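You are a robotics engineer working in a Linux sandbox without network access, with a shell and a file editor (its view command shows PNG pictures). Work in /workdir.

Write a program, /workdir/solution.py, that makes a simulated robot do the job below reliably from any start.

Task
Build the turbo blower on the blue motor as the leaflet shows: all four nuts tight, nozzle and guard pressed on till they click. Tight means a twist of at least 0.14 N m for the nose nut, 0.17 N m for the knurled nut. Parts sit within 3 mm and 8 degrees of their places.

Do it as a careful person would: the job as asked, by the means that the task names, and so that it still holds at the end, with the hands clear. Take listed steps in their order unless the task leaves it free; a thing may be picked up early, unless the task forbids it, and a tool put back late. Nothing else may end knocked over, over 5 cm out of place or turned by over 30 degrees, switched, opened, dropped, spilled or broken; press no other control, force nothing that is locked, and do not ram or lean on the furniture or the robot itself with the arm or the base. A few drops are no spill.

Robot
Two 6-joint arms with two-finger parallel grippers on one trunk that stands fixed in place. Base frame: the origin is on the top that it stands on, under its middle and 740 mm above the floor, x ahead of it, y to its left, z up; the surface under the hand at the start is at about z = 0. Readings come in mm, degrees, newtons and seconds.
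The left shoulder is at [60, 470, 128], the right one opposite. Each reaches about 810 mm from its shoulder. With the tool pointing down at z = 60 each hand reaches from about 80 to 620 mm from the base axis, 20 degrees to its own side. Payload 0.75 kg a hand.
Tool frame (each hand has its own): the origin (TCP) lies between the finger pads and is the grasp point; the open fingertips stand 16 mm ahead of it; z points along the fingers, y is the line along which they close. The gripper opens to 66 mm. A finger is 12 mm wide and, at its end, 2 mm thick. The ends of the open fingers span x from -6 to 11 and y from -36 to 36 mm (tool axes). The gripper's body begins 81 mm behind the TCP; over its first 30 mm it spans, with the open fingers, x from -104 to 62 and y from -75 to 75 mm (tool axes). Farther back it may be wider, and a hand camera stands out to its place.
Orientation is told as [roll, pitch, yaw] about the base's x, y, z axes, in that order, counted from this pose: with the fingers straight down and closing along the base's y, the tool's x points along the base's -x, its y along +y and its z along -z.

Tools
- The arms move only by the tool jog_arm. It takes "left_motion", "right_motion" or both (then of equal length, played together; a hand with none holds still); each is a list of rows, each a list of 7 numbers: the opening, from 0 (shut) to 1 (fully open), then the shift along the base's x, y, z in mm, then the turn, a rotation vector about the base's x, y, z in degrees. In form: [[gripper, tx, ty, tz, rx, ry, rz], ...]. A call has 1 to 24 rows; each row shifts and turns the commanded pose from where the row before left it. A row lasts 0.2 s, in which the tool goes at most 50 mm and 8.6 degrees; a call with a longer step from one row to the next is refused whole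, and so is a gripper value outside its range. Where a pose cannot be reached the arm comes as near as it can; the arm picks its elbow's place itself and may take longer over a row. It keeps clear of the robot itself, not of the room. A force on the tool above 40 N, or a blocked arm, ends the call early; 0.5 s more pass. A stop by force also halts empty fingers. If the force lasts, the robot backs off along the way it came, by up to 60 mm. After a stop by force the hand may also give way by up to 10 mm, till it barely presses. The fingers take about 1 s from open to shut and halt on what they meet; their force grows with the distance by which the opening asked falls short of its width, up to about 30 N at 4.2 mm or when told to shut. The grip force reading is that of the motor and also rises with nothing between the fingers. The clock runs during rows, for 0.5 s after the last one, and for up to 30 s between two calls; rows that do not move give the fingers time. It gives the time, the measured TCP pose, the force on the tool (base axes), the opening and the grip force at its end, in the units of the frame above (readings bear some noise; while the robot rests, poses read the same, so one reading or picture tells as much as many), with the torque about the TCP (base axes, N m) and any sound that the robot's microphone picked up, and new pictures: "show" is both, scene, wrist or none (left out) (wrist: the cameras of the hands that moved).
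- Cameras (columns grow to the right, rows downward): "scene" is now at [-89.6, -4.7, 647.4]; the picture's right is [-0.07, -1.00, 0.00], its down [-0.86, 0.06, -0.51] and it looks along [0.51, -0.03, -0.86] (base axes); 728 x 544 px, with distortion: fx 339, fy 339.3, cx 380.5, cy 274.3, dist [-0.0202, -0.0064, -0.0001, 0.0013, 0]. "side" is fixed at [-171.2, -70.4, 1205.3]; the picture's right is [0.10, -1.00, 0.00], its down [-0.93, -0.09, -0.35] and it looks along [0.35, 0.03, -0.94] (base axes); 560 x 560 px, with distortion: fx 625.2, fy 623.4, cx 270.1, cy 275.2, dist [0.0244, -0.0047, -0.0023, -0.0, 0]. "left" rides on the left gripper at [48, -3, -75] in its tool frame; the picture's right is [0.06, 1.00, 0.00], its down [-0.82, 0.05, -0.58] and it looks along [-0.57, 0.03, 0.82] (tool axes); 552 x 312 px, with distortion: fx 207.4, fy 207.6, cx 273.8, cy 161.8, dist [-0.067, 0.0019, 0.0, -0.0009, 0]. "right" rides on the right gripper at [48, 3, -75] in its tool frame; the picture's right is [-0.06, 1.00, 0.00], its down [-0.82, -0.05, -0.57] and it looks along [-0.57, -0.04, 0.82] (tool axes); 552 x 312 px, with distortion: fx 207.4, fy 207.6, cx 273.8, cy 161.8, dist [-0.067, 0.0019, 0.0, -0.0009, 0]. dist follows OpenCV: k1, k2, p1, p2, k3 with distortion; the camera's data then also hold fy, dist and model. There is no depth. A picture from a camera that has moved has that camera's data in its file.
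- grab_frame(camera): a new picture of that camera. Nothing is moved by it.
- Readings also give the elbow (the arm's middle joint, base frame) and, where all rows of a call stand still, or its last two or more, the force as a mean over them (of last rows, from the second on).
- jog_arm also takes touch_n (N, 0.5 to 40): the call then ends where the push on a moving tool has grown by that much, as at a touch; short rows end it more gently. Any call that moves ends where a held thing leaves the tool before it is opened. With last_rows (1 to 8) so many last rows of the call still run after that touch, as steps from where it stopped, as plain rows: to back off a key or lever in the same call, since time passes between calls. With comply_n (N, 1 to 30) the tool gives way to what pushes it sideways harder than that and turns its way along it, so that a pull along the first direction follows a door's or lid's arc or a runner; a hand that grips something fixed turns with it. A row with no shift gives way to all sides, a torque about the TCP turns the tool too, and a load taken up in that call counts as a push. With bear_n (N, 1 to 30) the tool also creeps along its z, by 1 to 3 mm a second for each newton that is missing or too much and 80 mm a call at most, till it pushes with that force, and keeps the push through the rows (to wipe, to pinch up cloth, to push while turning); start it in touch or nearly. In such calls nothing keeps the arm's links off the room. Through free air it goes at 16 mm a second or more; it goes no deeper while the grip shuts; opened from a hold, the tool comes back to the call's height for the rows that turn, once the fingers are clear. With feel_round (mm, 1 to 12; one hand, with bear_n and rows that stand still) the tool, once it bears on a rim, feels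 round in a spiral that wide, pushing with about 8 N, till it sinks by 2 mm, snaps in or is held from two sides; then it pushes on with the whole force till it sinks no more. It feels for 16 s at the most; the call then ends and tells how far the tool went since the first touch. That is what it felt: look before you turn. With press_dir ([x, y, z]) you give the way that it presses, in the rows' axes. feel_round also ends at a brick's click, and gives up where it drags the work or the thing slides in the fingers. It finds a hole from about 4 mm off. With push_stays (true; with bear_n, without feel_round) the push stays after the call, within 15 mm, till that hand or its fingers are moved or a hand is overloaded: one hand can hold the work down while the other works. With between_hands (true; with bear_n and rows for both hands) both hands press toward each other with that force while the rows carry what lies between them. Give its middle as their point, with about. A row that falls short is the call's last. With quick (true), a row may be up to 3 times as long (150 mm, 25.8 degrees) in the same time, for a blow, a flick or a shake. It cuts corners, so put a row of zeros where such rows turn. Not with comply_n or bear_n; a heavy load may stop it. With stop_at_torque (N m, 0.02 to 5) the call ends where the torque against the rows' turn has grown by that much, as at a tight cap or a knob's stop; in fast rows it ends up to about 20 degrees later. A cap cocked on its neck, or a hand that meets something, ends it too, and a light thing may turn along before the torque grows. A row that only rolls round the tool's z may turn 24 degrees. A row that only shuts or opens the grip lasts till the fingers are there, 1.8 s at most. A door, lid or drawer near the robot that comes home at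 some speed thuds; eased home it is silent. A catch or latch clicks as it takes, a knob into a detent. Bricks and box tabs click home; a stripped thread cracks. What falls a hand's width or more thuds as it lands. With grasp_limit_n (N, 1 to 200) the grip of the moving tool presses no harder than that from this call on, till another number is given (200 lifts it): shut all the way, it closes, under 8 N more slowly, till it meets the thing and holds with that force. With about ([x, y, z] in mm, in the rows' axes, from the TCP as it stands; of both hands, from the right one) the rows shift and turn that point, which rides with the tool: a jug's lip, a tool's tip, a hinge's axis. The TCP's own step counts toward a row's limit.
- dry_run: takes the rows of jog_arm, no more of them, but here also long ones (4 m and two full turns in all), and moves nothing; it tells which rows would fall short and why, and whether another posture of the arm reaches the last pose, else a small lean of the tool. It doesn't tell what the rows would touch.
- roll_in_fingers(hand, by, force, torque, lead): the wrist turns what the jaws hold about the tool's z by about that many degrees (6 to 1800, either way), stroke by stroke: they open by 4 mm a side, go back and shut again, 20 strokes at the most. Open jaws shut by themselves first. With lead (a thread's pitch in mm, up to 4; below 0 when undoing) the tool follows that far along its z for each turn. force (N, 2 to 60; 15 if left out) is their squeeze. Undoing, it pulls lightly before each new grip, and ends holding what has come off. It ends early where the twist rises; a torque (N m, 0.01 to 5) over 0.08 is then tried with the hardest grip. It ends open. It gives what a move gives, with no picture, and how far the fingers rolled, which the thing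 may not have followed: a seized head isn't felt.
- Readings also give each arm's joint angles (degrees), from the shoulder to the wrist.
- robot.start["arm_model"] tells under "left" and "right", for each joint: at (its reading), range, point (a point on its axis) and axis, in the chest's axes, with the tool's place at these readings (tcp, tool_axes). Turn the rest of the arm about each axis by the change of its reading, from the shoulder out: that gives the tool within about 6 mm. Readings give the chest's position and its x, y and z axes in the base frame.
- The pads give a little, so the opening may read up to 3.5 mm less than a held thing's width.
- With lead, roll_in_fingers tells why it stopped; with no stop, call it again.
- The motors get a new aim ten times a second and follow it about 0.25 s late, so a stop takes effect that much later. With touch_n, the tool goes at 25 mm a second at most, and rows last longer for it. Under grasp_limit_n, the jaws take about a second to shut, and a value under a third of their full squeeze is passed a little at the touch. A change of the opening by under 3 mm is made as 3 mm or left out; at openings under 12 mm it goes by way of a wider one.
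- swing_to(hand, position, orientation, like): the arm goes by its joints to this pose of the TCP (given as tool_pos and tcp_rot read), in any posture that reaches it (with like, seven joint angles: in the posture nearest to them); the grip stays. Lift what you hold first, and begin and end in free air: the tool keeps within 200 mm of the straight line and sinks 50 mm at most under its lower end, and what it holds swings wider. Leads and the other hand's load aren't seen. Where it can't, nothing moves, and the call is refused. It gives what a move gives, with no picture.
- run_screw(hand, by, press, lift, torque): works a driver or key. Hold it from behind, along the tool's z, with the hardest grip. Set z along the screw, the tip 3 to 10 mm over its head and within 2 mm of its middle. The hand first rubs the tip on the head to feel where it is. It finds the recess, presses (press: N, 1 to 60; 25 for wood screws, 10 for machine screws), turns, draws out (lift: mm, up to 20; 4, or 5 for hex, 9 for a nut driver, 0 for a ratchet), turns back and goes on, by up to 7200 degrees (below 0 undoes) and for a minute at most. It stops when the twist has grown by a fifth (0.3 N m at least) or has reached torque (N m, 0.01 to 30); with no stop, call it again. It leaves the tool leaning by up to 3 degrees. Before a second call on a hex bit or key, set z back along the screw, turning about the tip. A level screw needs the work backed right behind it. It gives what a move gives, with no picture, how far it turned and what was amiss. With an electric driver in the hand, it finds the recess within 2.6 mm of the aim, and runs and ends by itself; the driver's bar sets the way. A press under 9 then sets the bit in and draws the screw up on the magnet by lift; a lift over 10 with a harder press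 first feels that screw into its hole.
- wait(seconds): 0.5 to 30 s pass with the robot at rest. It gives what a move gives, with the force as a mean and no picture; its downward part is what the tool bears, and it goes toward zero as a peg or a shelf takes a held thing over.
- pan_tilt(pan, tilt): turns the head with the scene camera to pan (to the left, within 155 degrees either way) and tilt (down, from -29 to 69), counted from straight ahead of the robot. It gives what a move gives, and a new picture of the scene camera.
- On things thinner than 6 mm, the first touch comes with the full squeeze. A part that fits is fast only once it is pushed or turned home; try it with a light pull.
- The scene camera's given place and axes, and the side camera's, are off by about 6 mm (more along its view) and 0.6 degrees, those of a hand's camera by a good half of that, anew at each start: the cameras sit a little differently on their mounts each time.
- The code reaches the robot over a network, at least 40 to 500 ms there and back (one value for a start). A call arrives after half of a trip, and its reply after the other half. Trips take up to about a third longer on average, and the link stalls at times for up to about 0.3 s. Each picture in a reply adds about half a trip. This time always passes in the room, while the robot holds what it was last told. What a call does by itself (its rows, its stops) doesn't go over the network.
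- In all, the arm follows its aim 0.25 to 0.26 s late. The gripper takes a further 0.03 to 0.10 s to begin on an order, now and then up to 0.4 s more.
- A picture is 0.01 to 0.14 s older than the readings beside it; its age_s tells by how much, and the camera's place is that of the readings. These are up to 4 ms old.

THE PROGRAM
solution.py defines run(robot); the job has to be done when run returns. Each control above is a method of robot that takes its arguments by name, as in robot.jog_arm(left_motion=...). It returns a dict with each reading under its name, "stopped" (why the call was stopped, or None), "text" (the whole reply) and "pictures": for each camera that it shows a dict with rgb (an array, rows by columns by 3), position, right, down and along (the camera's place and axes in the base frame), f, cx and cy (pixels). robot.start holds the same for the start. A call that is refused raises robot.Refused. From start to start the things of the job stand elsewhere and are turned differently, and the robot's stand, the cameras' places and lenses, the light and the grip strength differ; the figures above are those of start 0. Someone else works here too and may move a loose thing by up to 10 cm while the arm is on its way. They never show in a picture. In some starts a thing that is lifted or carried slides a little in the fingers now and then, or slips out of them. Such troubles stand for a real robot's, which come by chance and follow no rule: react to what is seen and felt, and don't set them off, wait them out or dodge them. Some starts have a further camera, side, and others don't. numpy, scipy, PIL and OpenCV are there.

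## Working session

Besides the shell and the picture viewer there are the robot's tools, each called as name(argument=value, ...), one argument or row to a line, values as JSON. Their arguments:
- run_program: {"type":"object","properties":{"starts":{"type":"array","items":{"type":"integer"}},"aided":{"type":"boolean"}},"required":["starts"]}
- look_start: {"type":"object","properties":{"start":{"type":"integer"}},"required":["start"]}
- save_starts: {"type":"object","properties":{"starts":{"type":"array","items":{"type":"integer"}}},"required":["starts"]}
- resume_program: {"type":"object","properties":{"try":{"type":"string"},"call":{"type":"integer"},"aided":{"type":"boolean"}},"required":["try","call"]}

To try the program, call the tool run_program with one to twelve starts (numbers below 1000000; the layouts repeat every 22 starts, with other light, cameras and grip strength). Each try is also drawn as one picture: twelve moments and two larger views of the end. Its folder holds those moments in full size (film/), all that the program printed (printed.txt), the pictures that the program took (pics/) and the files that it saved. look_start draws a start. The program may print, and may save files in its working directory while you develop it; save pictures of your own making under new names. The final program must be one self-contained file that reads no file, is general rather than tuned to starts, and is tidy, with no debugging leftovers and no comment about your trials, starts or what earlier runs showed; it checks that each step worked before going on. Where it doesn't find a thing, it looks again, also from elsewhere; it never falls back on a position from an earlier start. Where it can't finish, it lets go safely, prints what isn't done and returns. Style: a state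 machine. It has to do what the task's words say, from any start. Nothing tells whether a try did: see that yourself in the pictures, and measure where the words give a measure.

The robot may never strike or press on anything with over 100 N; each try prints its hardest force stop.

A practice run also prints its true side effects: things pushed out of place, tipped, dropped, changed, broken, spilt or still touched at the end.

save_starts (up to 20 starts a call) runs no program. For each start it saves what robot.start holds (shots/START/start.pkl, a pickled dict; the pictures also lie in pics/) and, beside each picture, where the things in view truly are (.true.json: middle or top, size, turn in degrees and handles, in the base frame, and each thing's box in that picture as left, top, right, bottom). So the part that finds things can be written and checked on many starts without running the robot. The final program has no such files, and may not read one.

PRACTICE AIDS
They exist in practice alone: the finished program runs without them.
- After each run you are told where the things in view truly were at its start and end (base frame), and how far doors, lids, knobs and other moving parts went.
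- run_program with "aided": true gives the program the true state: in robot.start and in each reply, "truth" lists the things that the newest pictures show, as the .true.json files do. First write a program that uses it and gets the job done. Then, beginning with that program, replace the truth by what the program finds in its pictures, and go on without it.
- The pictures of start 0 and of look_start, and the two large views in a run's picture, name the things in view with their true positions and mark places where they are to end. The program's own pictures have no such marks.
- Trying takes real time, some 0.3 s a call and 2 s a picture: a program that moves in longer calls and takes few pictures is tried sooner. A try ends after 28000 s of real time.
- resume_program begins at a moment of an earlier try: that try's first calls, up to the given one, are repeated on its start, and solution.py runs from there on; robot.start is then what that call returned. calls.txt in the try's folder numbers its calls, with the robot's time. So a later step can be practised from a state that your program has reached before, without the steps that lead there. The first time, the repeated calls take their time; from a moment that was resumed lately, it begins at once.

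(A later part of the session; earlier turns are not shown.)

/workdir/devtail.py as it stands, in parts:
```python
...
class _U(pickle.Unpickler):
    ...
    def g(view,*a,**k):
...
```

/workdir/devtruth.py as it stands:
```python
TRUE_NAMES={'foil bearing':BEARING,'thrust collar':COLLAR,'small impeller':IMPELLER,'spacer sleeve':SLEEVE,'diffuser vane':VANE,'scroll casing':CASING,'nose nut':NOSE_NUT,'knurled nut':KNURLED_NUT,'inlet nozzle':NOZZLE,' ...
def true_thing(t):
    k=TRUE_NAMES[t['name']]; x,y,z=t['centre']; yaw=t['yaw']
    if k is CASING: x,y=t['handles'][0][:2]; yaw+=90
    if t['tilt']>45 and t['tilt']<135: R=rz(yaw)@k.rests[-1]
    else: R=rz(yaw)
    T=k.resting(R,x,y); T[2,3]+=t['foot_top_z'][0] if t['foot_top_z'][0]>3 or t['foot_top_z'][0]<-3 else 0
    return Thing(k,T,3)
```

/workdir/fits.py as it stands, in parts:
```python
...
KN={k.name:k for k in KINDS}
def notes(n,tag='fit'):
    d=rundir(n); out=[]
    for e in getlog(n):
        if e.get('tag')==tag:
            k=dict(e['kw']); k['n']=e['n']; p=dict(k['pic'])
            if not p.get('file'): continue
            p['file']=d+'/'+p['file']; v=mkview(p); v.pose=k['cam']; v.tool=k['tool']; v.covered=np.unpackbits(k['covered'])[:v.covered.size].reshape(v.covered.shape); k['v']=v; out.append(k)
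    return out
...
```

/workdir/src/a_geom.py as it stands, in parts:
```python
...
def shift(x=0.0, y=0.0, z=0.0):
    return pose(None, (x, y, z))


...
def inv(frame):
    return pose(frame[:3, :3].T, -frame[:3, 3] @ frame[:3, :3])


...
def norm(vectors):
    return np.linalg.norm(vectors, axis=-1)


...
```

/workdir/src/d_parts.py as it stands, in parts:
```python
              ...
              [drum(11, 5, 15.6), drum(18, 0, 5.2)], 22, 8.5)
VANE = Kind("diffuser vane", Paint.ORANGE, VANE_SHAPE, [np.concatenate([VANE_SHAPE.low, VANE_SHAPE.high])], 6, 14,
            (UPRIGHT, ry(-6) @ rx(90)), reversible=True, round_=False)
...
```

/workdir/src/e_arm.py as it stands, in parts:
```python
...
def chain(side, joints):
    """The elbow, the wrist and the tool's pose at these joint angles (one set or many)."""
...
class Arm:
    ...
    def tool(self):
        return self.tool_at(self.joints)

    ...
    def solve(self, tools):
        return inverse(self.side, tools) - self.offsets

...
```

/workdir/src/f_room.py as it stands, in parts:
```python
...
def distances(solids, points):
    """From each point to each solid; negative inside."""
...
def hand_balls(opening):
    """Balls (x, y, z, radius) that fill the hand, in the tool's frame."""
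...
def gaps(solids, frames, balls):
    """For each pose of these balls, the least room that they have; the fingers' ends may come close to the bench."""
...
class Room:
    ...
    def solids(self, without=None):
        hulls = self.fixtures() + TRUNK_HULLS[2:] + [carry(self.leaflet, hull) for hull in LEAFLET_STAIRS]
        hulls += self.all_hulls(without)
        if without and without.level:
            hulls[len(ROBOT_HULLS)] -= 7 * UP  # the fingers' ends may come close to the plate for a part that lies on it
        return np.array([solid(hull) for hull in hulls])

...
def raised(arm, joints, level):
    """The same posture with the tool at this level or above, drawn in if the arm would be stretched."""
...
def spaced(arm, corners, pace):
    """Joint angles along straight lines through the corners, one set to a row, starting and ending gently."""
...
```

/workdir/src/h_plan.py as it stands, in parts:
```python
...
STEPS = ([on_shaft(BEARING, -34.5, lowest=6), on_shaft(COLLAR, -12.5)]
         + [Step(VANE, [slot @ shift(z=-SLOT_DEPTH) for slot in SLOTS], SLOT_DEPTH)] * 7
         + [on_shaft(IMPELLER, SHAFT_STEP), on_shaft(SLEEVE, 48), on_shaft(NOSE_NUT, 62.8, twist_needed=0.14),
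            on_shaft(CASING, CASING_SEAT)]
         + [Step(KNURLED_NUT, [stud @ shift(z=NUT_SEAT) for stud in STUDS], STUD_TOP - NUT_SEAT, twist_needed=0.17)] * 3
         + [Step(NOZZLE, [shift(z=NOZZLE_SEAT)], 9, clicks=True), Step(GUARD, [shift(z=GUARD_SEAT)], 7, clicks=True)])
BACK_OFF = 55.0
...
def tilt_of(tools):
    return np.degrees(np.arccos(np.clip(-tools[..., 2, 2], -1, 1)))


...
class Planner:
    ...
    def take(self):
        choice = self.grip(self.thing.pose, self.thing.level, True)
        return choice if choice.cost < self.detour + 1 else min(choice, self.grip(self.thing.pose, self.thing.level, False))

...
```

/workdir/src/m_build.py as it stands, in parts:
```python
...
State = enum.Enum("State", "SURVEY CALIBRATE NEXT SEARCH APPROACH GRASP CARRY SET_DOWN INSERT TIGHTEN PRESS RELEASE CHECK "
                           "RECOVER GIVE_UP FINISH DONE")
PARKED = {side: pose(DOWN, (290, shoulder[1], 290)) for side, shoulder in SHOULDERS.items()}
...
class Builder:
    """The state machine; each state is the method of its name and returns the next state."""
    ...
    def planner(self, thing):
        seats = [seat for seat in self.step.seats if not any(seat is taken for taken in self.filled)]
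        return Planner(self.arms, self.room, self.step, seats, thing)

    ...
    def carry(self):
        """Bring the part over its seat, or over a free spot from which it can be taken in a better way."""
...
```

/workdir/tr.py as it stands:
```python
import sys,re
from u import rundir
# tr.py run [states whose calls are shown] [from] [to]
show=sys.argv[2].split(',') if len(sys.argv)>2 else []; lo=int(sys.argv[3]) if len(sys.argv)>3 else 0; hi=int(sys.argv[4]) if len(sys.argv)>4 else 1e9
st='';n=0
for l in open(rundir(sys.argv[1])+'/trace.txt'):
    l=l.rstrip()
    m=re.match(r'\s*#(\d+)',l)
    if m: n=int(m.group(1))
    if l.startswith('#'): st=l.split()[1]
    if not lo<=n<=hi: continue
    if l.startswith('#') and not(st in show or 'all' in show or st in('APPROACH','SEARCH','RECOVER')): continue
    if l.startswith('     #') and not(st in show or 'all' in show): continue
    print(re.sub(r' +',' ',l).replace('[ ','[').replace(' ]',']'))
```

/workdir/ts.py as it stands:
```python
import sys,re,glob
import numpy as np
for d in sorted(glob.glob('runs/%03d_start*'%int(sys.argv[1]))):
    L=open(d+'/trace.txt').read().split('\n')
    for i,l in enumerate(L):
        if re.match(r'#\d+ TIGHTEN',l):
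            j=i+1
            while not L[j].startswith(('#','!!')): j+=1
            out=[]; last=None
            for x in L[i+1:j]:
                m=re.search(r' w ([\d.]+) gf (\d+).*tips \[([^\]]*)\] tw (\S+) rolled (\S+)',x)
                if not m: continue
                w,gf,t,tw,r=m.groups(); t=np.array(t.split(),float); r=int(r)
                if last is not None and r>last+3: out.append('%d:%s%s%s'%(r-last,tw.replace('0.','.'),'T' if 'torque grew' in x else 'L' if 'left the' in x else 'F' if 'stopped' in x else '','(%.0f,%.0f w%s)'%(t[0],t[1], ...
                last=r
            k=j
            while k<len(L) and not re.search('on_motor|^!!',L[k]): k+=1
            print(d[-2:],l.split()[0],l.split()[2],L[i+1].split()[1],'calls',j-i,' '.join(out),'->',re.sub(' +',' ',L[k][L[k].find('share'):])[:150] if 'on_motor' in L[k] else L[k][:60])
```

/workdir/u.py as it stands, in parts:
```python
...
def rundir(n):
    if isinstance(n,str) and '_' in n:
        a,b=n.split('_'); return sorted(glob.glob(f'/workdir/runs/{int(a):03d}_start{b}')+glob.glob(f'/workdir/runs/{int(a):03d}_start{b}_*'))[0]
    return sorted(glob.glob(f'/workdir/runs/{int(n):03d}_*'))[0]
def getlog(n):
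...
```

```bash
cd /workdir && python tr.py 25_5 all 214 420 | grep -v '^ #.*gf [0-3] ' | grep -v 'RECOVER\|NEXT\|sharpen\|stock' | sed 's/diffuser vane//; s/F \[[^]]*\]//; s/left 1. cpu.*//' | cut -c1-190 | head -75
```

```text
 #214 r rows 6 w 6.5 gf 34  rel [8.5 0.8 6.2 -0.2 -7.1 -0.1]
 #215 r rows 6 w 6.5 gf 33  rel [0.3 -0.4 3.9 -0.1 -7.3 0.1]
 #216 r rows 4 w 6.5 gf 33  rel [-0.3 0.1 -0.3 -0. -0.3 0.1]
 #217 r rows 3 w 6.5 gf 33  rel [0.2 0. -0.6 -0.2 0.4 0.]
 #218 r rows 3 w 6.5 gf 33  rel [-0.2 0.2 -0.9 -0. 0.1 -0.1]
 #219 r rows 2 w 6.5 gf 33  rel [0.3 0.1 -0.9 -0. 0.1 -0.1]
#219 RELEASE  
#221 CHECK  
 on_motor  share 0.56 n 35 seen 1.00 [1.9 0.8 -0.2 -0.3 0.8 -1.1] near 0.56 far 0.82 [0.2 -0.1 -1.1 -2.7 -1.6 -2.1] at [368. -31.6 87.6] TRUE c[361. -32. 88.] z[76. 100.] yaw 22 tilt 0
#223 APPROACH  
 examine  share 0.83 n 69 seen 1.00 [1.2 -0.9 0.2 -0.6 -4.4 0.] at [390.8 428.8 2.3] TRUE c[386. 430. 3.] z[-3. 10.] yaw -124 tilt 90
#227 GRASP  
!! stopped in row 2 (left hand): the force on the tool passed its limit at 43 N (the readings are from after the stop); the commanded pose is now the measured one
#238 APPROACH  
 examine  share 0.75 n 59 seen 1.00 [-0.2 0.4 2. 0.1 0. 0.1] at [392.1 427.8 2.6] TRUE c[386. 430. 3.] z[-3. 10.] yaw -124 tilt 90
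#240 GRASP  
 #246 l rows 2 w 42.9 gf 4  rel [-2.7 4.3 -2.2 -1. -0.5 -0.3]
 #247 l rows 2 w 43.3 gf 4  rel [-2.8 1.8 -1.7 -0.3 -0.3 0.2]
 #250 l rows 3 w 0.0 gf 24  rel [-2.3 4.1 -0.9 -1.6 -0.9 -2.5] stopped in row 1 (left hand): the force on the tool passed its limit at 43 N (the readings are from after the stop)
!! stopped in row 1 (left hand): the force on the tool passed its limit at 43 N (the readings are from after the stop); the commanded pose is now the measured one
#254 APPROACH  
 examine  share 0.78 n 65 seen 1.00 [0.5 -0.7 -0.7 -0.3 -2.2 0.1] at [385.3 426.7 2.4] TRUE c[380. 428. 3.] z[-3. 10.] yaw -109 tilt 90
#255 APPROACH  
 examine  share 0.83 n 69 seen 1.00 [0.2 0.9 -0.1 -0.1 -1.3 -0.1] at [384.1 427.3 3.3] TRUE c[380. 428. 3.] z[-3. 10.] yaw -109 tilt 90
#257 GRASP  
!! stopped in row 2 (left hand): the force on the tool passed its limit at 50 N (the readings are from after the stop); the commanded pose is now the measured one
#267 APPROACH  
 examine  share 0.98 n 81 seen 1.00 [-0. -0.7 -1.3 0.3 -0. -0.9] at [426.2 -7.2 10.5] TRUE c[420. -6. 12.] z[0. 24.] yaw 89 tilt 0
#270 GRASP  
 #276 r rows 3 w 6.1 gf 33  rel [0.1 0.2 1.2 0.4 0.1 -0.2]
 #277 r rows 2 w 6.1 gf 33  rel [1.8 -0.8 0.3 0.9 0.2 0.2]
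 #278 r rows 8 w 6.1 gf 33  rel [1.4 0.1 -49.4 0.5 0. 0.2]
 in_hand  share 0.11 n 9 seen 1.00 [0.7 0.4 0.7 -1.6 -1.3 2.4] near 0.11 far 0.24 [4.4 0.9 -1.2 -3.6 -10.6 8.4] at [444.8 -31.7 48.9] TRUE c[439. -30. 50.] z[38. 63.] yaw 118 tilt 9
#278 CARRY  
 #279 r rows 13 w 6.1 gf 33  rel [1.4 0.1 22.7 0. -0.2 0.3]
 in_hand  share 0.22 n 17 seen 1.00 [0.2 -0.2 0. -2.8 -2.4 4.4] near 0.22 far 0.30 [2.8 0.4 -0.3 -1.7 -7.7 5.] at [435. -194.4 33.7] TRUE c[431. -193. 35.] z[22. 47.] yaw 57 tilt 10
#279 CARRY  
 #280 r rows 10 w 6.1 gf 33  rel [0.9 -0.7 21.1 0.5 -0. 0.5]
 in_hand  share 0.25 n 20 seen 1.00 [0.5 0.1 0.2 -0.1 -0.5 1.] near 0.25 far 0.29 [2.6 0.1 -0.1 0.3 -7.9 1.8] at [300.5 -299.6 32.6] TRUE c[296. -299. 33.] z[20. 45.] yaw 83 tilt 15
#280 SET_DOWN  
 #281 r rows 4 w 6.1 gf 33  rel [1.6 -1.1 1.3 0.3 -0.6 0.3]
 #282 r rows 2 w 6.1 gf 33  rel [-0.3 -0.7 3.9 -0.2 -0.5 0.4]
 #283 r rows 4 w 6.1 gf 33  rel [1. -1.1 1. 0.1 -0.8 0.1]
#285 APPROACH  
 examine  share 0.84 n 70 seen 1.00 [0.5 -0.6 0.3 0. 0. -0.] at [306.7 -303.2 2.6] TRUE c[301. -304. 3.] z[-3. 10.] yaw 73 tilt 90
#287 APPROACH  
 examine  share 0.92 n 73 seen 1.00 [0.2 0.2 0.1 -0.1 -1.8 -0.] at [306.3 -304.8 2.8] TRUE c[301. -304. 3.] z[-3. 10.] yaw 73 tilt 90
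#288 GRASP  
!! stopped in row 2 (right hand): the force on the tool passed its limit at 62 N (the readings are from after the stop); the commanded pose is now the measured one
#298 APPROACH  
 examine  share 0.82 n 65 seen 1.00 [0.5 1. -3.5 -0.2 -1.3 -0.] at [307.9 -305.3 3.8] TRUE c[301. -304. 3.] z[-3. 10.] yaw 73 tilt 90
#300 GRASP  
!! stopped in row 2 (right hand): the force on the tool passed its limit at 49 N (the readings are from after the stop); the commanded pose is now the measured one
#307 APPROACH  
 examine  share 0.87 n 69 seen 1.00 [0.3 0.1 -0.6 0.1 0.3 0.1] at [306.9 -305.4 3.9] TRUE c[301. -304. 3.] z[-3. 10.] yaw 73 tilt 90
#308 GRASP  
!! stopped in row 2 (right hand): the force on the tool passed its limit at 40 N (the readings are from after the stop); the commanded pose is now the measured one
#318 APPROACH  
 examine  share 0.91 n 72 seen 1.00 [-0.1 -0.1 0.1 0.2 1.1 -0.] at [305.8 -304.8 3.8] TRUE c[301. -304. 3.] z[-3. 10.] yaw 73 tilt 90
#320 GRASP  
!! stopped in row 2 (right hand): the force on the tool passed its limit at 40 N (the readings are from after the stop); the commanded pose is now the measured one
#326 APPROACH  
 examine  share 0.85 n 71 seen 1.00 [-0.5 -1. -0. -0.2 -0.8 0.] at [305.8 -304.6 2.7] TRUE c[301. -304. 3.] z[-3. 10.] yaw 73 tilt 90
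#328 GRASP  
 #334 r rows 3 w 28.9 gf 33  rel [1.3 2. -0.1 -0.3 -0.5 -0.1]
 #335 r rows 2 w 28.9 gf 33  rel [4.3 0.1 0. 0.2 0.4 0.]
 #336 r rows 8 w 28.9 gf 33  rel [3. 0.3 -50.2 0.3 -0. 0.]
 in_hand  share 0.71 n 37 seen 1.00 [-0.5 1.4 -0.7 0.8 3.5 1.5] near 0.71 far 0.81 [-0.4 4.2 -0.1 0.4 5.2 1.6] at [329.7 -305.9 47.6] TRUE c[325. -306. 49.] z[44. 54.] yaw 79 tilt 90
#336 CARRY  
 #337 r rows 21 w 28.9 gf 33  rel [-2.4 -0.3 23.4 -0.1 0.5 -0.2]
 in_hand  share 0.67 n 35 seen 1.00 [-0. 0.2 0.1 0. 0.4 -0.1] near 0.67 far 0.73 [-0.1 -1.1 0.2 -8. 1.3 -1.4] at [298.4 -302.3 35.7] TRUE c[293. -300. 35.] z[23. 48.] yaw 52 tilt 3
#337 SET_DOWN  
 #338 r rows 4 w 28.9 gf 33  rel [-1.9 0.8 1.9 0.3 0.6 -0.2]
 #339 r rows 2 w 28.9 gf 33  rel [1.3 -0.7 5.8 0. 0.1 -0.1]
 #340 r rows 2 w 28.9 gf 33  rel [-0.3 -0. 3.2 0.2 0. -0.]
```

```bash
cd /workdir && cat fits.py | head -30; cat > slip.py <<'E'
from fits import *
import glob
# slip.py run: how the true centre of a held part moves in the tool's frame between pictures
for d in sorted(glob.glob('runs/%03d_start*'%int(sys.argv[1]))):
    n='%s_%s'%(sys.argv[1],d.split('start')[1]); K=list(notes(n,False)) if 0 else [dict(e['kw'],n=e['n']) for e in getlog(n) if e['name']=='note' and e['tag']=='fit']
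    def tr(k):
        kind=KN[k['kind']]; at=carry(k['pose'],kind.middle); T=[x for x in k['truth'] if TRUE_NAMES.get(x['name']) is kind and norm(np.array(x['centre'])-at)<40]
        return (at,min(T,key=lambda x:norm(np.array(x['centre'])-at))) if T else (at,None)
    off=np.median([a-t['centre'] for a,t in (tr(k) for k in K if k['fn']=='on_motor' and 'casing' not in k['kind']) if t],0)
    last=None; out=[]; cnt=0
    for k in K:
        if k['fn']=='sharpen': last=None
        if k['fn']!='in_hand' or 'casing' in k['kind']: continue
        at,t=tr(k)
        if not t: continue
        p=carry(inv(k['tool']),t['centre']+off); e=carry(inv(k['tool']),at)
        cnt+=1
        if norm(p-e)>3.2: out.append('#%d %s err%s%s'%(k['n'],k['kind'].split()[-1],(p-e).round(),'' if last is None else ' mv%s'%(p-last).round()))
        last=p
    print(n,off.round(1),cnt,*out)
E
python slip.py 25 | sed 's/\. / /g; s/\.\]/]/g; s/  */ /g; s/\[ /[/g'
```

```text
from dv import *
import sys
KN={k.name:k for k in KINDS}
def notes(n,tag='fit'):
    d=rundir(n); out=[]
    for e in getlog(n):
        if e.get('tag')==tag:
            k=dict(e['kw']); k['n']=e['n']; p=dict(k['pic'])
            if not p.get('file'): continue
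            p['file']=d+'/'+p['file']; v=mkview(p); v.pose=k['cam']; v.tool=k['tool']; v.covered=np.unpackbits(k['covered'])[:v.covered.size].reshape(v.covered.shape); k['v']=v; out.append(k)
    return out
if __name__=='__main__':
    ims=[]
    for n in sys.argv[1].split(','):
      for k in notes(n):
        if len(sys.argv)>2 and not all(w in k['fn']+k['kind'] for w in sys.argv[2].split(',')): continue
        if len(sys.argv)>3 and not int(sys.argv[3])<=k['n']<=int(sys.argv[4]): continue
        im=fitsize(overlay(k['v'],[(KN[k['kind']].shape,k['pose'])],5,10),330,330); cv2.putText(im,'%d %.2f'%(k['n'],k['share']),(0,14),0,.5,(255,255,255)); ims.append(im)
    save('a',grid(ims[:20],5))Traceback (most recent call last):
  File "/workdir/slip.py", line 9, in <module>
    off=np.median([a-t['centre'] for a,t in (tr(k) for k in K if k['fn']=='on_motor' and 'casing' not in k['kind']) if t],0)
                                            ^^^^^^^^^^^^^^^^^^^^^^^^^^^^^^^^^^^^^^^^^^^^^^^^^^^^^^^^^^^^^^^^^^^^^^^
  File "/workdir/slip.py", line 9, in <genexpr>
    off=np.median([a-t['centre'] for a,t in (tr(k) for k in K if k['fn']=='on_motor' and 'casing' not in k['kind']) if t],0)
                                             ~~^^^
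  File "/workdir/slip.py", line 7, in tr
    kind=KN[k['kind']]; at=carry(k['pose'],kind.middle); T=[x for x in k['truth'] if TRUE_NAMES.get(x['name']) is kind and norm(np.array(x['centre'])-at)<40]
                                                                                     ^^^^^^^^^^
NameError: name 'TRUE_NAMES' is not defined
```

```bash
cd /workdir && sed -i "s/^import glob$/import glob\nexec(open('devtruth.py').read())/" slip.py && python slip.py 25 | sed 's/\. / /g; s/\.\]/]/g; s/  */ /g; s/\[ /[/g'
```

```text
25_0 [-1.4 1.5 -0.5] 58 #72 collar err[5 4 4] #74 collar err[6 -0 3] mv[1 -4 -1] #76 collar err[6 0 2] mv[-0 0 -1] #195 vane err[2 3 1] #255 vane err[2 -1 -2] mv[1 0 2] #340 vane err[4 -0 -0] mv[3 -0 -0] #351 vane err[-0 -2 -4] mv[2 -1 -2] #352 vane err[-0 -2 -4] mv[-0 -1 1] #388 impeller err[1 0 5] mv[-2 0 5] #396 impeller err[0 0 5] mv[2 -0 -0]
25_1 [0.9 1.9 -0.7] 22 #85 collar err[0 0 -3] mv[-2 -0 -1] #205 vane err[-3 -1 2]
25_2 [1.9 0.7 -0.6] 56 #65 collar err[-3 -0 -1] #105 vane err[-6 1 2] mv[-2 1 1] #149 vane err[-3 -0 1] mv[-2 1 1] #161 vane err[-7 1 1] mv[-5 1 -0] #254 vane err[-4 -1 0]
25_3 [3.7 1 -0.5] 53 #121 vane err[-4 -1 3] #122 vane err[-2 1 2] mv[1 2 -0]
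25_4 [2 1.3 -0.3] 84 #119 vane err[-5 -1 -1] mv[-4 0 -1] #131 vane err[-3 0 4] mv[-3 2 -1] #132 vane err[-3 -0 5] mv[-0 -1 0] #185 vane err[-5 -0 2] mv[-4 -1 1] #198 vane err[-5 -1 1] mv[-1 -1 -1] #222 vane err[-5 0 -1] mv[-4 1 -0] #233 vane err[2 -2 -7] mv[-2 -2 -0] #234 vane err[1 -1 -7] mv[0 1 0] #469 sleeve err[-2 -1 -4] mv[-1 -0 -3] #725 nut err[1 0 -5] mv[1 0 -4] #729 nut err[1 -0 -4] mv[0 -1 -0] #732 nut err[1 -0 -3] mv[0 0 -1] #736 nut err[1 -0 -4] mv[0 -0 -1]
25_5 [5.5 -0.2 -0.6] 25 #108 vane err[5 -1 -6] mv[-2 1 1] #109 vane err[5 -2 -6] mv[-0 -0 -0]
25_6 [0.9 -0.2 -0.5] 42 #41 bearing err[4 -0 -1] #42 bearing err[3 -1 -4] mv[-1 -1 -3] #57 bearing err[3 -2 -2] #117 vane err[3 -0 -4] mv[4 -0 1] #118 vane err[2 -1 -5] mv[-1 -1 -1] #142 vane err[4 0 -0] #185 vane err[3 -1 -3] mv[3 1 -2] #199 vane err[-3 0 2] mv[-3 3 3] #220 vane err[1 -5 -0] mv[-1 -4 1] #286 vane err[2 -0 -4] mv[5 -0 -1] #287 vane err[2 0 -5] mv[0 0 -1] #323 vane err[-3 1 -0] #348 vane err[2 3 -5] mv[4 2 -1] #349 vane err[-0 3 -5] mv[-2 -0 0] #375 vane err[4 -0 -0] mv[5 -0 -1] #386 vane err[-0 3 -5] mv[0 3 -2] #387 vane err[-0 3 -5] mv[-0 -0 -0]
25_7 [2.4 -3.1 -0.3] 53 #48 bearing err[8 -2 -2] #76 collar err[1 -6 -1] #98 vane err[-1 3 -1] #121 vane err[-0 4 -1] #141 vane err[-1 -4 -1] #187 vane err[-4 -2 -1] #226 vane err[3 3 1] #261 vane err[1 4 -0] mv[1 3 1] #295 impeller err[4 -1 -0] #315 sleeve err[-0 -3 -1] #331 nut err[2 2 -2] #332 nut err[4 -1 -1] mv[2 -2 1] #345 nut err[-2 -1 -3] mv[-0 -0 -4] #369 nut err[4 0 -1] #528 nut err[-5 3 -2] #543 nut err[-1 -3 -1] mv[-2 -1 1] #559 nut err[-0 -3 -1]
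```

```bash
cd /workdir && sed -n '572,600p' runs/025_start6/trace.txt | sed 's/  */ /g' | cut -c1-170; echo; sed -n '680,712p' runs/025_start7/trace.txt | sed 's/  */ /g' | cut -c1-170
```

```text
 #395 r rows 17 w 42.1 gf 0 F [-5. 12. -2.] at [ 68. -156. 67.] 
 examine diffuser vane share 0.78 n 62 seen 1.00 [-0.7 -0.3 0.3 0.2 1.9 0. ] at [ 91.8 -118.9 1.7] TRUE c[ 91. -120. 3.] z[-3. 10.] yaw -4 tilt 90
#395 GRASP diffuser vane left 10 cpu 57
 #396 r rows 6 w 42.1 gf 0 F [-2. -4. 5.] rel [ -2.9 -0. -14.2 -0.5 -0.4 0. ] 
 sharpen diffuser vane share 0.67 n 35 seen 1.00 [ 0.4 -0.2 -0.3 -0.1 -0.7 0. ] at [ 92.1 -118.6 1.5] TRUE c[ 91. -120. 3.] z[-3. 10.] yaw -4 tilt 90
 #397 r rows 2 w 42.1 gf 0 F [ -0. -12. 2.] rel [ -0.7 -0.6 -13.3 0.1 -0.6 -0.2] 
 #398 r rows 4 w 41.9 gf 0 F [ -2. -18. 12.] rel [ 2. -1.1 0.3 -0. 0. -0.1] 
 #399 r rows 2 w 42.1 gf 0 F [-4. 13. -5.] rel [ 2.2 1.5 -0.4 0.1 0.6 0.3] 
 #400 r rows 2 w 41.9 gf 0 F [ 1. -0. 8.] rel [ 0.4 -0.3 -0.2 0.2 0.4 0.5] 
 #401 r rows 3 w 0.0 gf 24 F [-1. 1. 4.] rel [-2.4 -2.1 0.4 0.3 -0. -0.1] 
!! the fingers have not closed on the diffuser vane
#401 RECOVER diffuser vane left 10 cpu 57
 #403 r rows 3 w 17.9 gf 0 F [-1. 2. -0.] at [ 85. -134. 16.] 
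 #404 r rows 8 w 17.9 gf 0 F [-2. 12. -6.] at [ 72. -152. 52.] 
#404 NEXT diffuser vane left 10 cpu 57
#405 APPROACH diffuser vane left 10 cpu 58
 #406 r rows 4 w 42.1 gf 0 F [ 2. 1. -9.] at [ 70. -159. 64.] 
 examine diffuser vane share 0.78 n 65 seen 1.00 [-1.1 0.1 0.5 0.8 8.1 -0.1] at [ 102.2 -119.5 1.7] TRUE c[ 101. -121. 3.] z[-3. 10.] yaw 4 tilt 90
#406 APPROACH diffuser vane left 10 cpu 58
!! no clear way for the right arm
#406 RECOVER diffuser vane left 10 cpu 59
 #408 r rows 8 w 42.1 gf 0 F [ 3. 2. -10.] at [ 56. -178. 99.] 
#408 NEXT diffuser vane left 10 cpu 59
#409 APPROACH diffuser vane left 10 cpu 59
!! no clear way for the right arm
#409 RECOVER diffuser vane left 10 cpu 59
#410 NEXT diffuser vane left 10 cpu 59
#411 APPROACH diffuser vane left 10 cpu 60
!! no clear way for the right arm

 #497 l rows 15 w 32.7 gf 0 F [ 3. -2. 0.] tips [-1.2 -0.2 12.9] tw -0.00 rolled -160 
 #498 l rows 3 w 22.7 gf 32 F [-3. 4. 0.] tips [ 0.2 -0.6 13.3] tw -0.03 rolled -160 
 #499 l rows 15 w 22.7 gf 32 F [-3. 3. -0.] tips [ 0.5 -1. 12.5] tw 0.07 rolled 160 {'stop_at_torque': 0.1} 
 #500 l rows 3 w 32.7 gf 0 F [ 2. -0. -2.] tips [-0.3 -0.9 12.4] tw -0.01 rolled 160 
 #501 l rows 15 w 32.7 gf 0 F [ 2. -1. -0.] tips [-1.2 -0.3 12.7] tw -0.04 rolled -160 
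 #502 l rows 3 w 22.7 gf 32 F [-2. 3. 0.] tips [ 0.3 -0.7 12.8] tw -0.07 rolled -160 
 #503 l rows 15 w 20.5 gf 32 F [ 7. -2. -1.] tips [ 6.8 -5.9 12.4] tw -0.01 rolled 112 {'stop_at_torque': 0.1} stopped in row 14 (left hand): the torque grew by the amoun
 #505 l rows 3 w 32.7 gf 0 F [ 4. -4. 3.] tips [ 7.7 -6.5 12.3] tw -0.01 rolled 112 
 #506 l rows 13 w 32.4 gf 0 F [-2. 2. -1.] tips [11.4 26.9 15.6] tw -0.05 rolled -54 stopped in row 9 (left hand): the force on the tool passed its limit at 60 N (the rea
!! stopped in row 9 (left hand): the force on the tool passed its limit at 60 N (the readings are from after the stop); the commanded pose is now the measured one
#506 RECOVER knurled nut left 5 cpu 60
 #508 l rows 7 w 32.9 gf 0 F [-1. 1. -7.] at [373. 164. 176.] 
#508 NEXT knurled nut left 5 cpu 60
 stock pics/558_scene.png -nut[177 78]
#509 APPROACH knurled nut left 5 cpu 62
!! no clear way for the left arm
#509 RECOVER knurled nut left 5 cpu 62
 #511 l rows 3 w 32.9 gf 0 F [-0. 1. -7.] at [373. 165. 179.] 
#511 NEXT knurled nut left 5 cpu 62
#512 APPROACH knurled nut left 5 cpu 63
!! no clear way for the left arm
#512 RECOVER knurled nut left 5 cpu 63
 #514 l rows 2 w 32.9 gf 0 F [-3. 2. -9.] at [372. 165. 185.] 
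#514 NEXT knurled nut left 5 cpu 63
#515 APPROACH knurled nut left 5 cpu 65
!! no clear way for the left arm
#515 RECOVER knurled nut left 5 cpu 65
 #517 l rows 3 w 32.9 gf 0 F [-0. 1. -9.] at [372. 166. 188.] 
#517 NEXT knurled nut left 5 cpu 65
#518 APPROACH knurled nut left 5 cpu 66
!! no clear way for the left arm
#518 RECOVER knurled nut left 5 cpu 67
 #520 l rows 2 w 32.9 gf 0 F [-4. 3. -8.] at [371. 166. 194.] 
```

```bash
cd /workdir && cat > ck.py <<'E'
from dv import *
import dv,pickle,gzip,glob,os
np.set_printoptions(precision=1,suppress=True,linewidth=200)
class _U(pickle.Unpickler):
    def persistent_load(s,p):
        G=vars(dv); return {'g':lambda:G[p[1]],'s':lambda:STEPS[p[1]],'seat':lambda:STEPS[p[1][0]].seats[p[1][1]],'e':lambda:State[p[1]],'r':lambda:None,'none':lambda:None}[p[0]]()
def load(run,call,state='*'):
    f=sorted(glob.glob(rundir(run)+'/ck_%04d_%s.pkl'%(call,state)),key=os.path.getmtime)[0]
    b=Builder.__new__(Builder); b.__dict__.update(_U(gzip.open(f,'rb')).load()); return b
E
cat > t1.py <<'E'
from ck import *
for run,call in (('25_6',409),('25_7',515)):
    b=load(run,call,'APPROACH'); c=b.planner(b.thing).take(); print(run,b.thing.middle,c.arm.side,c.cost,c.tool[:3,3],tilt_of(c.tool))
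    for arm in b.arms:
        goal=arm.solve(c.tool@shift(z=-BACK_OFF) if arm is c.arm else PARKED[arm.side]); S=b.room.solids(); balls=hand_balls(66 if arm is not c.arm else 42); start=arm.goal-arm.trim
        print(arm.side,start,goal)
        for level in (0,110,190,270,320):
            path=spaced(arm,[start,raised(arm,start,level),raised(arm,goal,level),goal],12); e,w,T=chain(arm.side,path+arm.offsets)
            fo=e+(w-e)*np.linspace(.1,.9,5)[:,None,None]; g=gaps(S,T,balls); g2=distances(S,fo).min((0,2))-36; i=g.argmin()
            print(' ',level,g[[0,-1]],'min %.0f at %d/%d'%(g.min(),i,len(g)),T[i,:3,3],'fore %.0f'%g2.min(),g2[[0,-1]])
E
python t1.py
```

```text
25_6 [ 102.2 -119.5    1.7] right 15.53173782689813 [  99.9 -105.8   16.4] 30.538279274938567
left [ -0.6 -23.1 101.5   0.7 103.1   3.4] [ -0.6 -23.1 101.5   0.7 103.1   3.4]
  0 [280.9 280.9] min 281 at 0/2 [290. 470. 290.] fore 228 [227.5 227.5]
  110 [280.9 280.9] min 281 at 0/2 [290. 470. 290.] fore 228 [227.5 227.5]
  190 [280.9 280.9] min 281 at 0/2 [290. 470. 290.] fore 228 [227.5 227.5]
  270 [280.9 280.9] min 281 at 0/2 [290. 470. 290.] fore 228 [227.5 227.5]
  320 [280.9 280.9] min 281 at 0/7 [290. 470. 290.] fore 228 [227.5 227.5]
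right [ 109.9  -18.9  143.8  -45.2   39.  -125.9] [ 90.7  32.2  80.4 -10.   95.2  -2.1]
  0 [71.2  6.7] min -29 at 59/78 [ 91.  -98.1  80.6] fore 33 [120.8  41.6]
  110 [71.2  6.7] min -29 at 60/83 [ 89.9 -98.9 117.3] fore 34 [120.8  41.6]
  190 [71.2  6.7] min -16 at 66/97 [  82.9 -100.6  200.2] fore 42 [120.8  41.6]
  270 [71.2  6.7] min -12 at 68/109 [ 78.  -65.1 280.6] fore 42 [120.8  41.6]
  320 [71.2  6.7] min -3 at 72/117 [ 81.7 -51.3 331.3] fore 42 [120.8  41.6]
25_7 [ 47.8 -73.4   8.9] left 0.752301850088208 [ 47.8 -73.4  25.5] 0.0
left [42.5 20.7 70.   2.4 99.2 53.9] [89.5 41.5 54.3  2.4 86.3  6.3]
  0 [32.5 11.4] min -13 at 13/44 [306.6  67.  155.7] fore 31 [188.1  31.1]
  110 [32.5 11.4] min -11 at 12/47 [313.1  74.8 166.3] fore 31 [188.1  31.1]
  190 [32.5 11.4] min 3 at 7/54 [343.6 114.3 191.9] fore 31 [188.1  31.1]
  270 [32.5 11.4] min -4 at 55/68 [ 48.5 -41.8 218.1] fore 31 [188.1  31.1]
  320 [32.5 11.4] min -3 at 65/78 [ 48.4 -47.5 216.9] fore 31 [188.1  31.1]
right [ -0.3 -23.8 101.6   2.6 100.7   2.5] [ -0.3 -23.8 101.6   2.6 100.7   2.5]
  0 [280.9 280.9] min 281 at 0/2 [ 290. -470.  290.] fore 228 [227.5 227.5]
  110 [280.9 280.9] min 281 at 0/2 [ 290. -470.  290.] fore 228 [227.5 227.5]
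  190 [280.9 280.9] min 281 at 0/2 [ 290. -470.  290.] fore 228 [227.5 227.5]
  270 [280.9 280.9] min 281 at 0/2 [ 290. -470.  290.] fore 228 [227.5 227.5]
  320 [280.9 280.9] min 281 at 0/7 [ 290. -470.  290.] fore 228 [227.5 227.5]
```

```bash
cd /workdir && python ts.py 25 | sed 's/ share.*TRUE/ /; s/320:-\?\.[01][0-9] /. /g' | cut -c1-230; python tr.py 25_2 PRESS,CHECK,INSERT 740 900 | grep -v 'stock\|examine\|sharpen' | sed "s/, 'press_dir': \[0, 0, -1\]//" | cut -c1-170 | tail -42; tail -30 runs/025_start2/printed.txt | cut -c1-300
```

```text
t0 #457 nose r calls 54 . . . . . . 268:-.17T 15:.16 15:.18 15:.27 15:.14 15:.21 15:.22 ->  c[320. -50. 158.]
t0 #551 knurled r calls 50 . . 321:.03 . . . 268:.04T 15:.19 15:.24 15:.30 15:.14 15:.22 15:.30 ->  c[ 341. -127. 13
t0 #616 knurled r calls 48 . . . . . . 269:-.07T 15:.29 15:.18 15:.23 15:.24 15:.20(-3,1 w22.8) 15:.28 ->  c[259. 2. 131.] z[122. 
t0 #683 knurled r calls 56 . . . . . . 62:.01L(-7,-2 w0.0) 252:-.02T(15,4 w5.9) -> !! stopped in row 6 (right hand): the force on the tool pass
t2 #386 nose r calls 52 183:-.05F . . . . . . 77:-.22T 15:.28 15:.21 15:.24 15:.23 15:.20 15:.21(2,-3 w19.0) ->  c[270. 50. 158.] z[1
t2 #477 knurled r calls 55 . . . . . . 295:.03T 15:.25 15:.21 15:.35(1,3 w22.7) 15:.16 15:.22 15:.32(1,3 w22.8) ->  c[291. -27. 131.] z
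t2 #551 knurled l calls 54 . . . . . 319:.09 269:-.24T 15:.29 15:.29 15:.33 15:.41(-1,-3 w23.5) 15:.32(-3,-5 w23.3) 15:.24(-5,-4 w22.6) ->  c[209. 102. 131.
t2 #642 knurled l calls 56 . . . . . . 269:.04T(-3,-0 w22.6) 15:.27 15:.13(2,2 w22.6) 15:.00(5,3 w21.6) 15:.27 15:.19(2,2 w22.6) 15:.04(5,3 w21.5) 15:.19 15:.30(2,2 w22.8) 15:.04(5,3 w21.6) ->  c[335. 96. 131.] z
t3 #409 nose l calls 47 . . . . . . 260:-.17T 15:.16 15:.19 15:.28 15:.14 15:.21 15:.26 ->  c[320. 50. 158.] z
t3 #501 knurled r calls 49 . . . . . . 284:.02T 15:.31 15:.30 15:.35(-2,-3 w22.8) 15:.21 15:.22 15:.33(-2,-3 w22.8) ->  c[341. -27. 131.] z
t3 #587 knurled l calls 53 . 319:.03 . . . . 266:-.04T 15:.32 15:.19(2,3 w22.4) 15:.05(5,4 w21.3) 15:.21 15:.19(2,3 w22.4) 15:.08(5,4 w21.3) ->  c[386. 96. 131.] z[12
t3 #672 knurled l calls 42 . . . . . . 261:-.01T 15:.21 15:.33 15:.19 15:.27 15:.26 15:.24 ->  c[259. 101. 131.] z[
t4 #502 nose l calls 64 . . . . . . . 249:-.19T 15:.25 15:.20 15:.21 15:.17 15:.20 15:.25 ->  c[320. 0. 158.] z[1
t4 #611 knurled r calls 63 . . . 319:.03 . . 278:-.21T(-1,3 w22.7) 15:.25 15:.40(2,1 w22.6) 15:.30(5,0 w22.2) 15:.21 15:.43 15:.29(5,0 w22.2) ->  c[341. -77. 131.] 
t4 #689 knurled r calls 18 . . -> !! the right arm does not come to its aim
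t7 #374 nose l calls 44 . . . . . . 208:-.12T 15:.13 15:.15 15:.26 15:.30 15:.20 15:.19 ->  c[320. 100. 158.] z[
t7 #468 knurled l calls 38 . . . . . . 272:-.01T(7,-6 w20.5) -> !! stopped in row 9 (left hand): the force on the tool passe
 #740 r rows 1 w 40.0 gf 0 F [-1. -3. -8.] at [273. 50. 209.]
 on_motor nozzle share 0.92 n 206 seen 0.75 [-0.3 0.7 -0.5 -0.4 -0.5 0.] near 0.92 far 0.92 [-0.3 0.7 -0.6 -0.4 -0.6 -0.] at [272.3 50.9 162.] TRUE c[270. 50. 164.] z[146
#741 APPROACH guard left 1 cpu 72
 in_hand guard share 0.84 n 95 seen 0.72 [0.1 -0.7 -0.1 -1.1 1. 0.] near 0.84 far 0.91 [0.2 -0.8 -1. -1.5 -1.1 -0.] at [411.8 -284.1 69.7]
 in_hand guard share 0.85 n 97 seen 0.72 [0.1 0.1 -0. -0.3 -0. 0.] near 0.85 far 0.86 [0.1 0.1 -0.1 -0.5 -0.1 -0.] at [118.5 -17.6 34.7]
#758 APPROACH guard left 1 cpu 74
 in_hand guard share 0.78 n 86 seen 0.70 [-0. 0. -0.3 -0.8 0.4 -0.] near 0.78 far 0.80 [0.1 0.1 -1.1 1.1 -1.5 0.1] at [120.5 -13.7 66.7]
 in_hand guard share 0.85 n 94 seen 0.70 [-0. -0.1 0.2 -0. 0.3 -0.] near 0.85 far 0.86 [0.1 0. -0.5 1.6 -1.1 0.] at [273.4 49.9 200.4]
#769 INSERT guard left 1 cpu 75
 #770 l rows 3 w 14.5 gf 33 F [11. -23. 8.] rel [1.2 -0.6 9.2 0.4 0.4 0.3]
 #771 l rows 2 w 14.5 gf 33 F [0. 0. -8.] rel [-0.5 1.2 9.6 0.8 0.7 0.3]
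 #772 l rows 2 w 14.5 gf 33 F [12. -23. 8.] rel [0.4 -1.2 13.8 -0.3 -0.2 -0.1]
 #773 l rows 2 w 14.5 gf 33 F [12. -24. 8.] rel [-0.1 -0.5 13.4 -0.4 -0.2 -0.2]
 #774 l rows 8 w 14.5 gf 33 F [10. -20. 7.] rel [0.1 -0.2 6.2 -0.6 -0.5 -0.3]
 in_hand guard share 0.80 n 88 seen 0.70 [0. 0. -0.2 -0.2 -0.3 0.] near 0.80 far 0.84 [0.1 -0. -0.3 -0.3 -0.4 0.] at [271.5 50.3 190.7]
 #775 l rows 3 w 14.5 gf 33 F [-5. 7. -5.] rel [1.6 -0.2 1.5 -2.4 -2.7 0.5] {'bear_n': 4, 'feel_round': 3} stopped in row 3 (left hand): it sank and bears again, or is he
 in_hand guard share 0.90 n 100 seen 0.71 [-1. 0.4 0.4 0.9 1.7 -0.2] near 0.90 far 0.88 [-1.1 0.4 0.5 1. 2.4 -0.] at [272.1 51. 186.8]
#775 PRESS guard left 1 cpu 75
#778 CHECK guard left 1 cpu 75
 #779 l rows 1 w 23.5 gf 0 F [-7. 15. -8.] at [274. 51. 222.]
 on_motor guard share 0.82 n 102 seen 0.80 [1. 0.6 1.6 0.8 -0.8 -0.] near 0.82 far 0.88 [0.8 0.6 2.8 0.1 0.8 0.] at [272.3 51.1 186.4]
end DONE left 0 built 18 calls 780 ['#90 the vane does not go into its slot', '#101 the vane does not go into its slot', '#145 the vane does not go into its slot', '#156 the vane does not go into its slot', '#206 the vane does not go into its slot'] 5
```

```bash
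cd /workdir && for s in 2 3; do python tr.py 25_$s PRESS,CHECK,INSERT 700 900 | grep -v 'stock\|examine\|sharpen\|in_hand' | sed "s/, 'press_dir': \[0, 0, -1\]//" | grep -A9 'PRESS' | cut -c1-150; done; ls runs/025_start2 | head -20; tail -5 runs/025_start2/calls.txt | cut -c1-200
```

```text
#725 PRESS nozzle left 2 cpu 72
 #727 r rows 3 w 66.0 gf 0 F [-2. -4. -3.] rel [-1.9 1.1 -0. 0.7 -0.3 -0.8]
 #728 r rows 6 w 66.0 gf 0 F [-9. -24. -11.] tips [-1.7 -0.3 41.8] tw 0.03 rolled 155
 #729 r rows 3 w 40.0 gf 0 F [-10. -24. -10.] tips [-2.2 -1.2 42.8] tw 0.03 rolled 155
 #730 r rows 4 w 40.0 gf 0 F [12. 29. 9.] tips [-2.6 -1.3 34.4] tw -0.04 rolled 155
 #731 r rows 8 w 39.4 gf 0 F [10. 22. 13.] tips [-1.6 0.1 29.] tw -0.03 rolled 155 {'bear_n': 8}
 #732 r rows 8 w 38.4 gf 0 F [9. 16. 21.] tips [-1.7 0.4 27.4] tw -0.06 rolled 155 {'bear_n': 14}
 #733 r rows 8 w 38.0 gf 0 F [7. 15. 30.] tips [-2. 0.4 28.] tw -0.09 rolled 155 {'bear_n': 19}
 #734 r rows 8 w 38.0 gf 0 F [7. 12. 33.] tips [-2.3 0.3 28.1] tw -0.12 rolled 155 {'bear_n': 23}
 #735 r rows 8 w 38.0 gf 0 F [7. 12. 36.] tips [-2.9 0.4 28.2] tw -0.10 rolled 155 {'bear_n': 26}
--
#775 PRESS guard left 1 cpu 75
#778 CHECK guard left 1 cpu 75
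 #779 l rows 1 w 23.5 gf 0 F [-7. 15. -8.] at [274. 51. 222.]
 on_motor guard share 0.82 n 102 seen 0.80 [1. 0.6 1.6 0.8 -0.8 -0.] near 0.82 far 0.88 [0.8 0.6 2.8 0.1 0.8 0.] at [272.3 51.1 186.4]
#753 PRESS nozzle left 2 cpu 71
 #754 l rows 3 w 66.1 gf 0 F [11. -16. 6.] rel [-0.1 -0.1 4.5 -0.6 0. -0.1]
 #755 l rows 6 w 66.1 gf 0 F [-12. 19. -9.] tips [0.2 -0.1 48.5] tw -0.02 rolled -60
 #756 l rows 3 w 39.9 gf 0 F [-3. 4. 0.] tips [0.2 -0.3 48.5] tw 0.02 rolled -60
 #757 l rows 2 w 39.9 gf 0 F [-9. 12. -5.] tips [2.8 1.4 48.6] tw 0.07 rolled -59
 #758 l rows 2 w 39.9 gf 0 F [-10. 18. -9.] tips [1.6 -1.3 48.4] tw 0.01 rolled -60
 #759 l rows 5 w 39.9 gf 0 F [14. -21. 8.] tips [1.9 -1.2 34.] tw -0.02 rolled -60
 #760 l rows 8 w 39.2 gf 0 F [8. -10. 9.] tips [1.4 -0.2 28.5] tw -0.03 rolled -59 {'bear_n': 8}
 #761 l rows 8 w 38.5 gf 0 F [10. -12. 21.] tips [1.7 0.1 27.3] tw -0.04 rolled -59 {'bear_n': 14}
 #762 l rows 8 w 38.1 gf 0 F [7. -8. 27.] tips [1.9 0.3 26.2] tw -0.04 rolled -59 {'bear_n': 19} snap
--
#797 PRESS guard left 1 cpu 74
 #798 l rows 8 w 14.3 gf 30 F [9. -17. 14.] rel [-0.5 0. 1.8 -1. -0.5 0.] {'bear_n': 8}
 #799 l rows 8 w 14.3 gf 30 F [9. -14. 21.] rel [-0.4 -0. 1.3 -2.2 -1.3 0.] {'bear_n': 14}
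 #800 l rows 8 w 14.7 gf 30 F [7. -10. 27.] rel [0. -0. 0.3 -3.1 -1.9 0.3] {'bear_n': 19} snap
#803 CHECK guard left 1 cpu 74
 #804 l rows 1 w 23.8 gf 0 F [-11. 16. -9.] at [325. 53. 222.]
 on_motor guard share 0.80 n 101 seen 0.80 [-0.4 0.6 0.7 0.4 -0.7 0.] near 0.80 far 0.83 [-0.4 0.6 0.6 0.7 -1.3 0.] at [323.7 51.6 185.5]
calls.txt
ck_0000_SURVEY.pkl
ck_0005_CALIBRATE.pkl
ck_0035_NEXT.pkl
ck_0036_APPROACH.pkl
ck_0037_GRASP.pkl
ck_0042_CARRY.pkl
ck_0043_INSERT.pkl
ck_0049_PRESS.pkl
ck_0054_RELEASE.pkl
ck_0055_CHECK.pkl
ck_0056_NEXT.pkl
ck_0057_APPROACH.pkl
ck_0059_GRASP.pkl
ck_0065_CARRY.pkl
ck_0066_INSERT.pkl
ck_0071_RELEASE.pkl
ck_0073_CHECK.pkl
ck_0074_NEXT.pkl
ck_0075_APPROACH.pkl
776 1842.5 s swing_to
777 1844.3 s jog_arm
778 1845.8 s jog_arm
779 1846.9 s jog_arm
780 1851.3 s jog_arm
```

```bash
cd /workdir && grep -n '#73[5-9] \|#77[5-8] ' runs/025_start2/trace.txt | sed 's/  */ /g' | cut -c1-330; grep -h -o 'snap\|click\|thud\|crack' runs/025_start*/trace.txt | sort | uniq -c; python - <<'E'
from u import *
for e in getlog('25_2'):
    if 'r' in e and e['n'] in (736,737,775): print(e['n'],e['r'].get('heard'),e['r']['text'][:900],'\n')
E
```

```text
968: #735 r rows 8 w 38.0 gf 0 F [ 7. 12. 36.] tips [-2.9 0.4 28.2] tw -0.10 rolled 155 {'bear_n': 26, 'press_dir': [0, 0, -1]} 
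969: #736 r rows 8 w 38.0 gf 0 F [2. 4. 4.] tips [-3.1 0.6 28.7] tw -0.00 rolled 155 {'bear_n': 28, 'press_dir': [0, 0, -1]} stopped in row 2 (right hand): the force on the tool passed its limit at 40 N (the readings are from after the stop) 
970: #737 r rows 8 w 38.2 gf 0 F [ 3. 6. 36.] tips [-4.7 0.4 29.2] tw -0.13 rolled 155 {'bear_n': 30, 'press_dir': [0, 0, -1]} 
971: #738 r rows 8 w 37.9 gf 0 F [-1. -3. 2.] tips [-5. 0.5 29.7] tw 0.00 rolled 155 {'bear_n': 30, 'press_dir': [0, 0, -1]} stopped in row 6 (right hand): the force on the tool passed its limit at 40 N (the readings are from after the stop) 
972:#738 RELEASE nozzle left 2 cpu 72
973: #739 r rows 3 w 40.0 gf 0 F [-2. -5. -8.] at [273. 50. 209.] 
974:#739 CHECK nozzle left 2 cpu 72
1023: #775 l rows 3 w 14.5 gf 33 F [-5. 7. -5.] rel [ 1.6 -0.2 1.5 -2.4 -2.7 0.5] {'bear_n': 4, 'feel_round': 3, 'press_dir': [0, 0, -1]} stopped in row 3 (left hand): it sank and bears again, or is held from two sides snap [0.8, 0.5, -2.2]
1025:#775 PRESS guard left 1 cpu 75
1026:#775 RELEASE guard left 1 cpu 75
1027: #777 l rows 3 w 23.5 gf 0 F [ 1. -3. 2.] at [274. 52. 202.] 
1028: #778 l rows 3 w 23.5 gf 0 F [ -9. 20. -10.] at [274. 51. 222.] 
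1029:#778 CHECK guard left 1 cpu 75
      3 snap
736 None time_s: 1732.7
left_tool_pos: [285.3, 470.7, 295.6]
left_tcp_rot: [0.7, -0.7, -2.4]
left_contact_force: [-1.0, 0.7, -0.3]
left_mean force: [-1.51, 0.11, -0.86]
left_torque: [0.0, -0.04, 0.0]
left_gripper_width: 65.6
left_grip_force: 0.0
left_joint angles: [0.4, -24.3, 0.0, 100.9, -0.7, 102.7, -2.2]
left_elbow: [-9.1, 471.0, 425.9]
right_tool_pos: [271.5, 44.6, 185.7]
right_tcp_rot: [5.5, 18.0, -87.5]
right_contact_force: [2.0, 4.2, 4.3]
right_mean force: [8.0, 12.28, 36.28]
right_torque: [-0.3, 0.12, 0.01]
right_gripper_width: 38.0
right_grip_force: 0.0
right_joint angles: [66.7, 27.9, 0.0, 60.3, 2.9, 73.3, 154.5]
right_elbow: [136.2, -293.0, 365.1]
right joints allow a turn about the tool's z of: [20.0, -330.0]
chest position: [0.1, 0.1, 127.9]
chest axes: [[1.0, 0.0, 0.0], [0.0, 1.0, 0.0], [0.0, 0.0, 1.0]]
head pan, tilt: [0.0, 59.0]
stops so far: 2, the hardest at 40 N
stopped in row  

737 None time_s: 1735.2
left_tool_pos: [285.3, 470.7, 295.6]
left_tcp_rot: [0.7, -0.7, -2.4]
left_contact_force: [-0.9, -0.5, -0.1]
left_mean force: [-0.54, 0.14, -0.35]
left_torque: [0.02, -0.03, 0.01]
left_gripper_width: 65.6
left_grip_force: 0.2
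left_joint angles: [0.4, -24.3, 0.0, 100.9, -0.7, 102.7, -2.2]
left_elbow: [-9.1, 469.9, 426.0]
right_tool_pos: [271.2, 45.5, 185.5]
right_tcp_rot: [6.9, 22.1, -87.4]
right_contact_force: [3.4, 5.7, 35.5]
right_mean force: [4.27, 8.16, 23.35]
right_torque: [-0.62, 0.8, 0.12]
right_gripper_width: 38.2
right_grip_force: 0.1
right_joint angles: [66.6, 24.7, 0.0, 66.6, 3.5, 65.8, 154.5]
right_elbow: [131.0, -306.0, 376.1]
right joints allow a turn about the tool's z of: [20.0, -330.0]
chest position: [0.1, 0.1, 127.9]
chest axes: [[1.0, 0.0, 0.0003], [0.0, 1.0, 0.0001], [-0.0003, -0.0001, 1.0]]
head pan, tilt: [0.0, 59.0]
stops so far: 2, the hardest at 40 

775 snap time_s: 1841.1
left_tool_pos: [272.5, 50.0, 205.5]
left_tcp_rot: [-1.2, -3.2, -1.9]
left_contact_force: [-4.7, 7.2, -4.9]
left_mean force: [1.8, -0.63, 11.06]
left_torque: [-0.26, -0.19, 0.04]
left_gripper_width: 14.5
left_grip_force: 32.9
left_joint angles: [64.1, 20.8, 0.0, 65.8, -2.3, 90.8, 62.1]
left_elbow: [131.0, 324.1, 387.0]
right_tool_pos: [281.5, -473.8, 292.5]
right_tcp_rot: [-1.6, 0.6, 1.4]
right_contact_force: [-0.8, 0.4, -1.7]
right_mean force: [2.54, 0.03, 0.5]
right_torque: [0.03, -0.2, 0.0]
right_gripper_width: 66.0
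right_grip_force: 0.0
right_joint angles: [0.5, -24.3, 0.0, 101.5, -1.6, 103.4, -1.4]
right_elbow: [-8.8, -471.1, 426.1]
left joints allow a turn about the tool's z of: [230.0, -110.0]
the left tool went since the first touch: [0.8, 0.5, -2.2]
chest position: [0.1, 0.1, 127.9]
chest axes: [[1.0, 0.0, 0.0], [0.0, 1.0, 0.0], [0.0, 0.0, 1.0]]
head pan, tilt: [0. 
```

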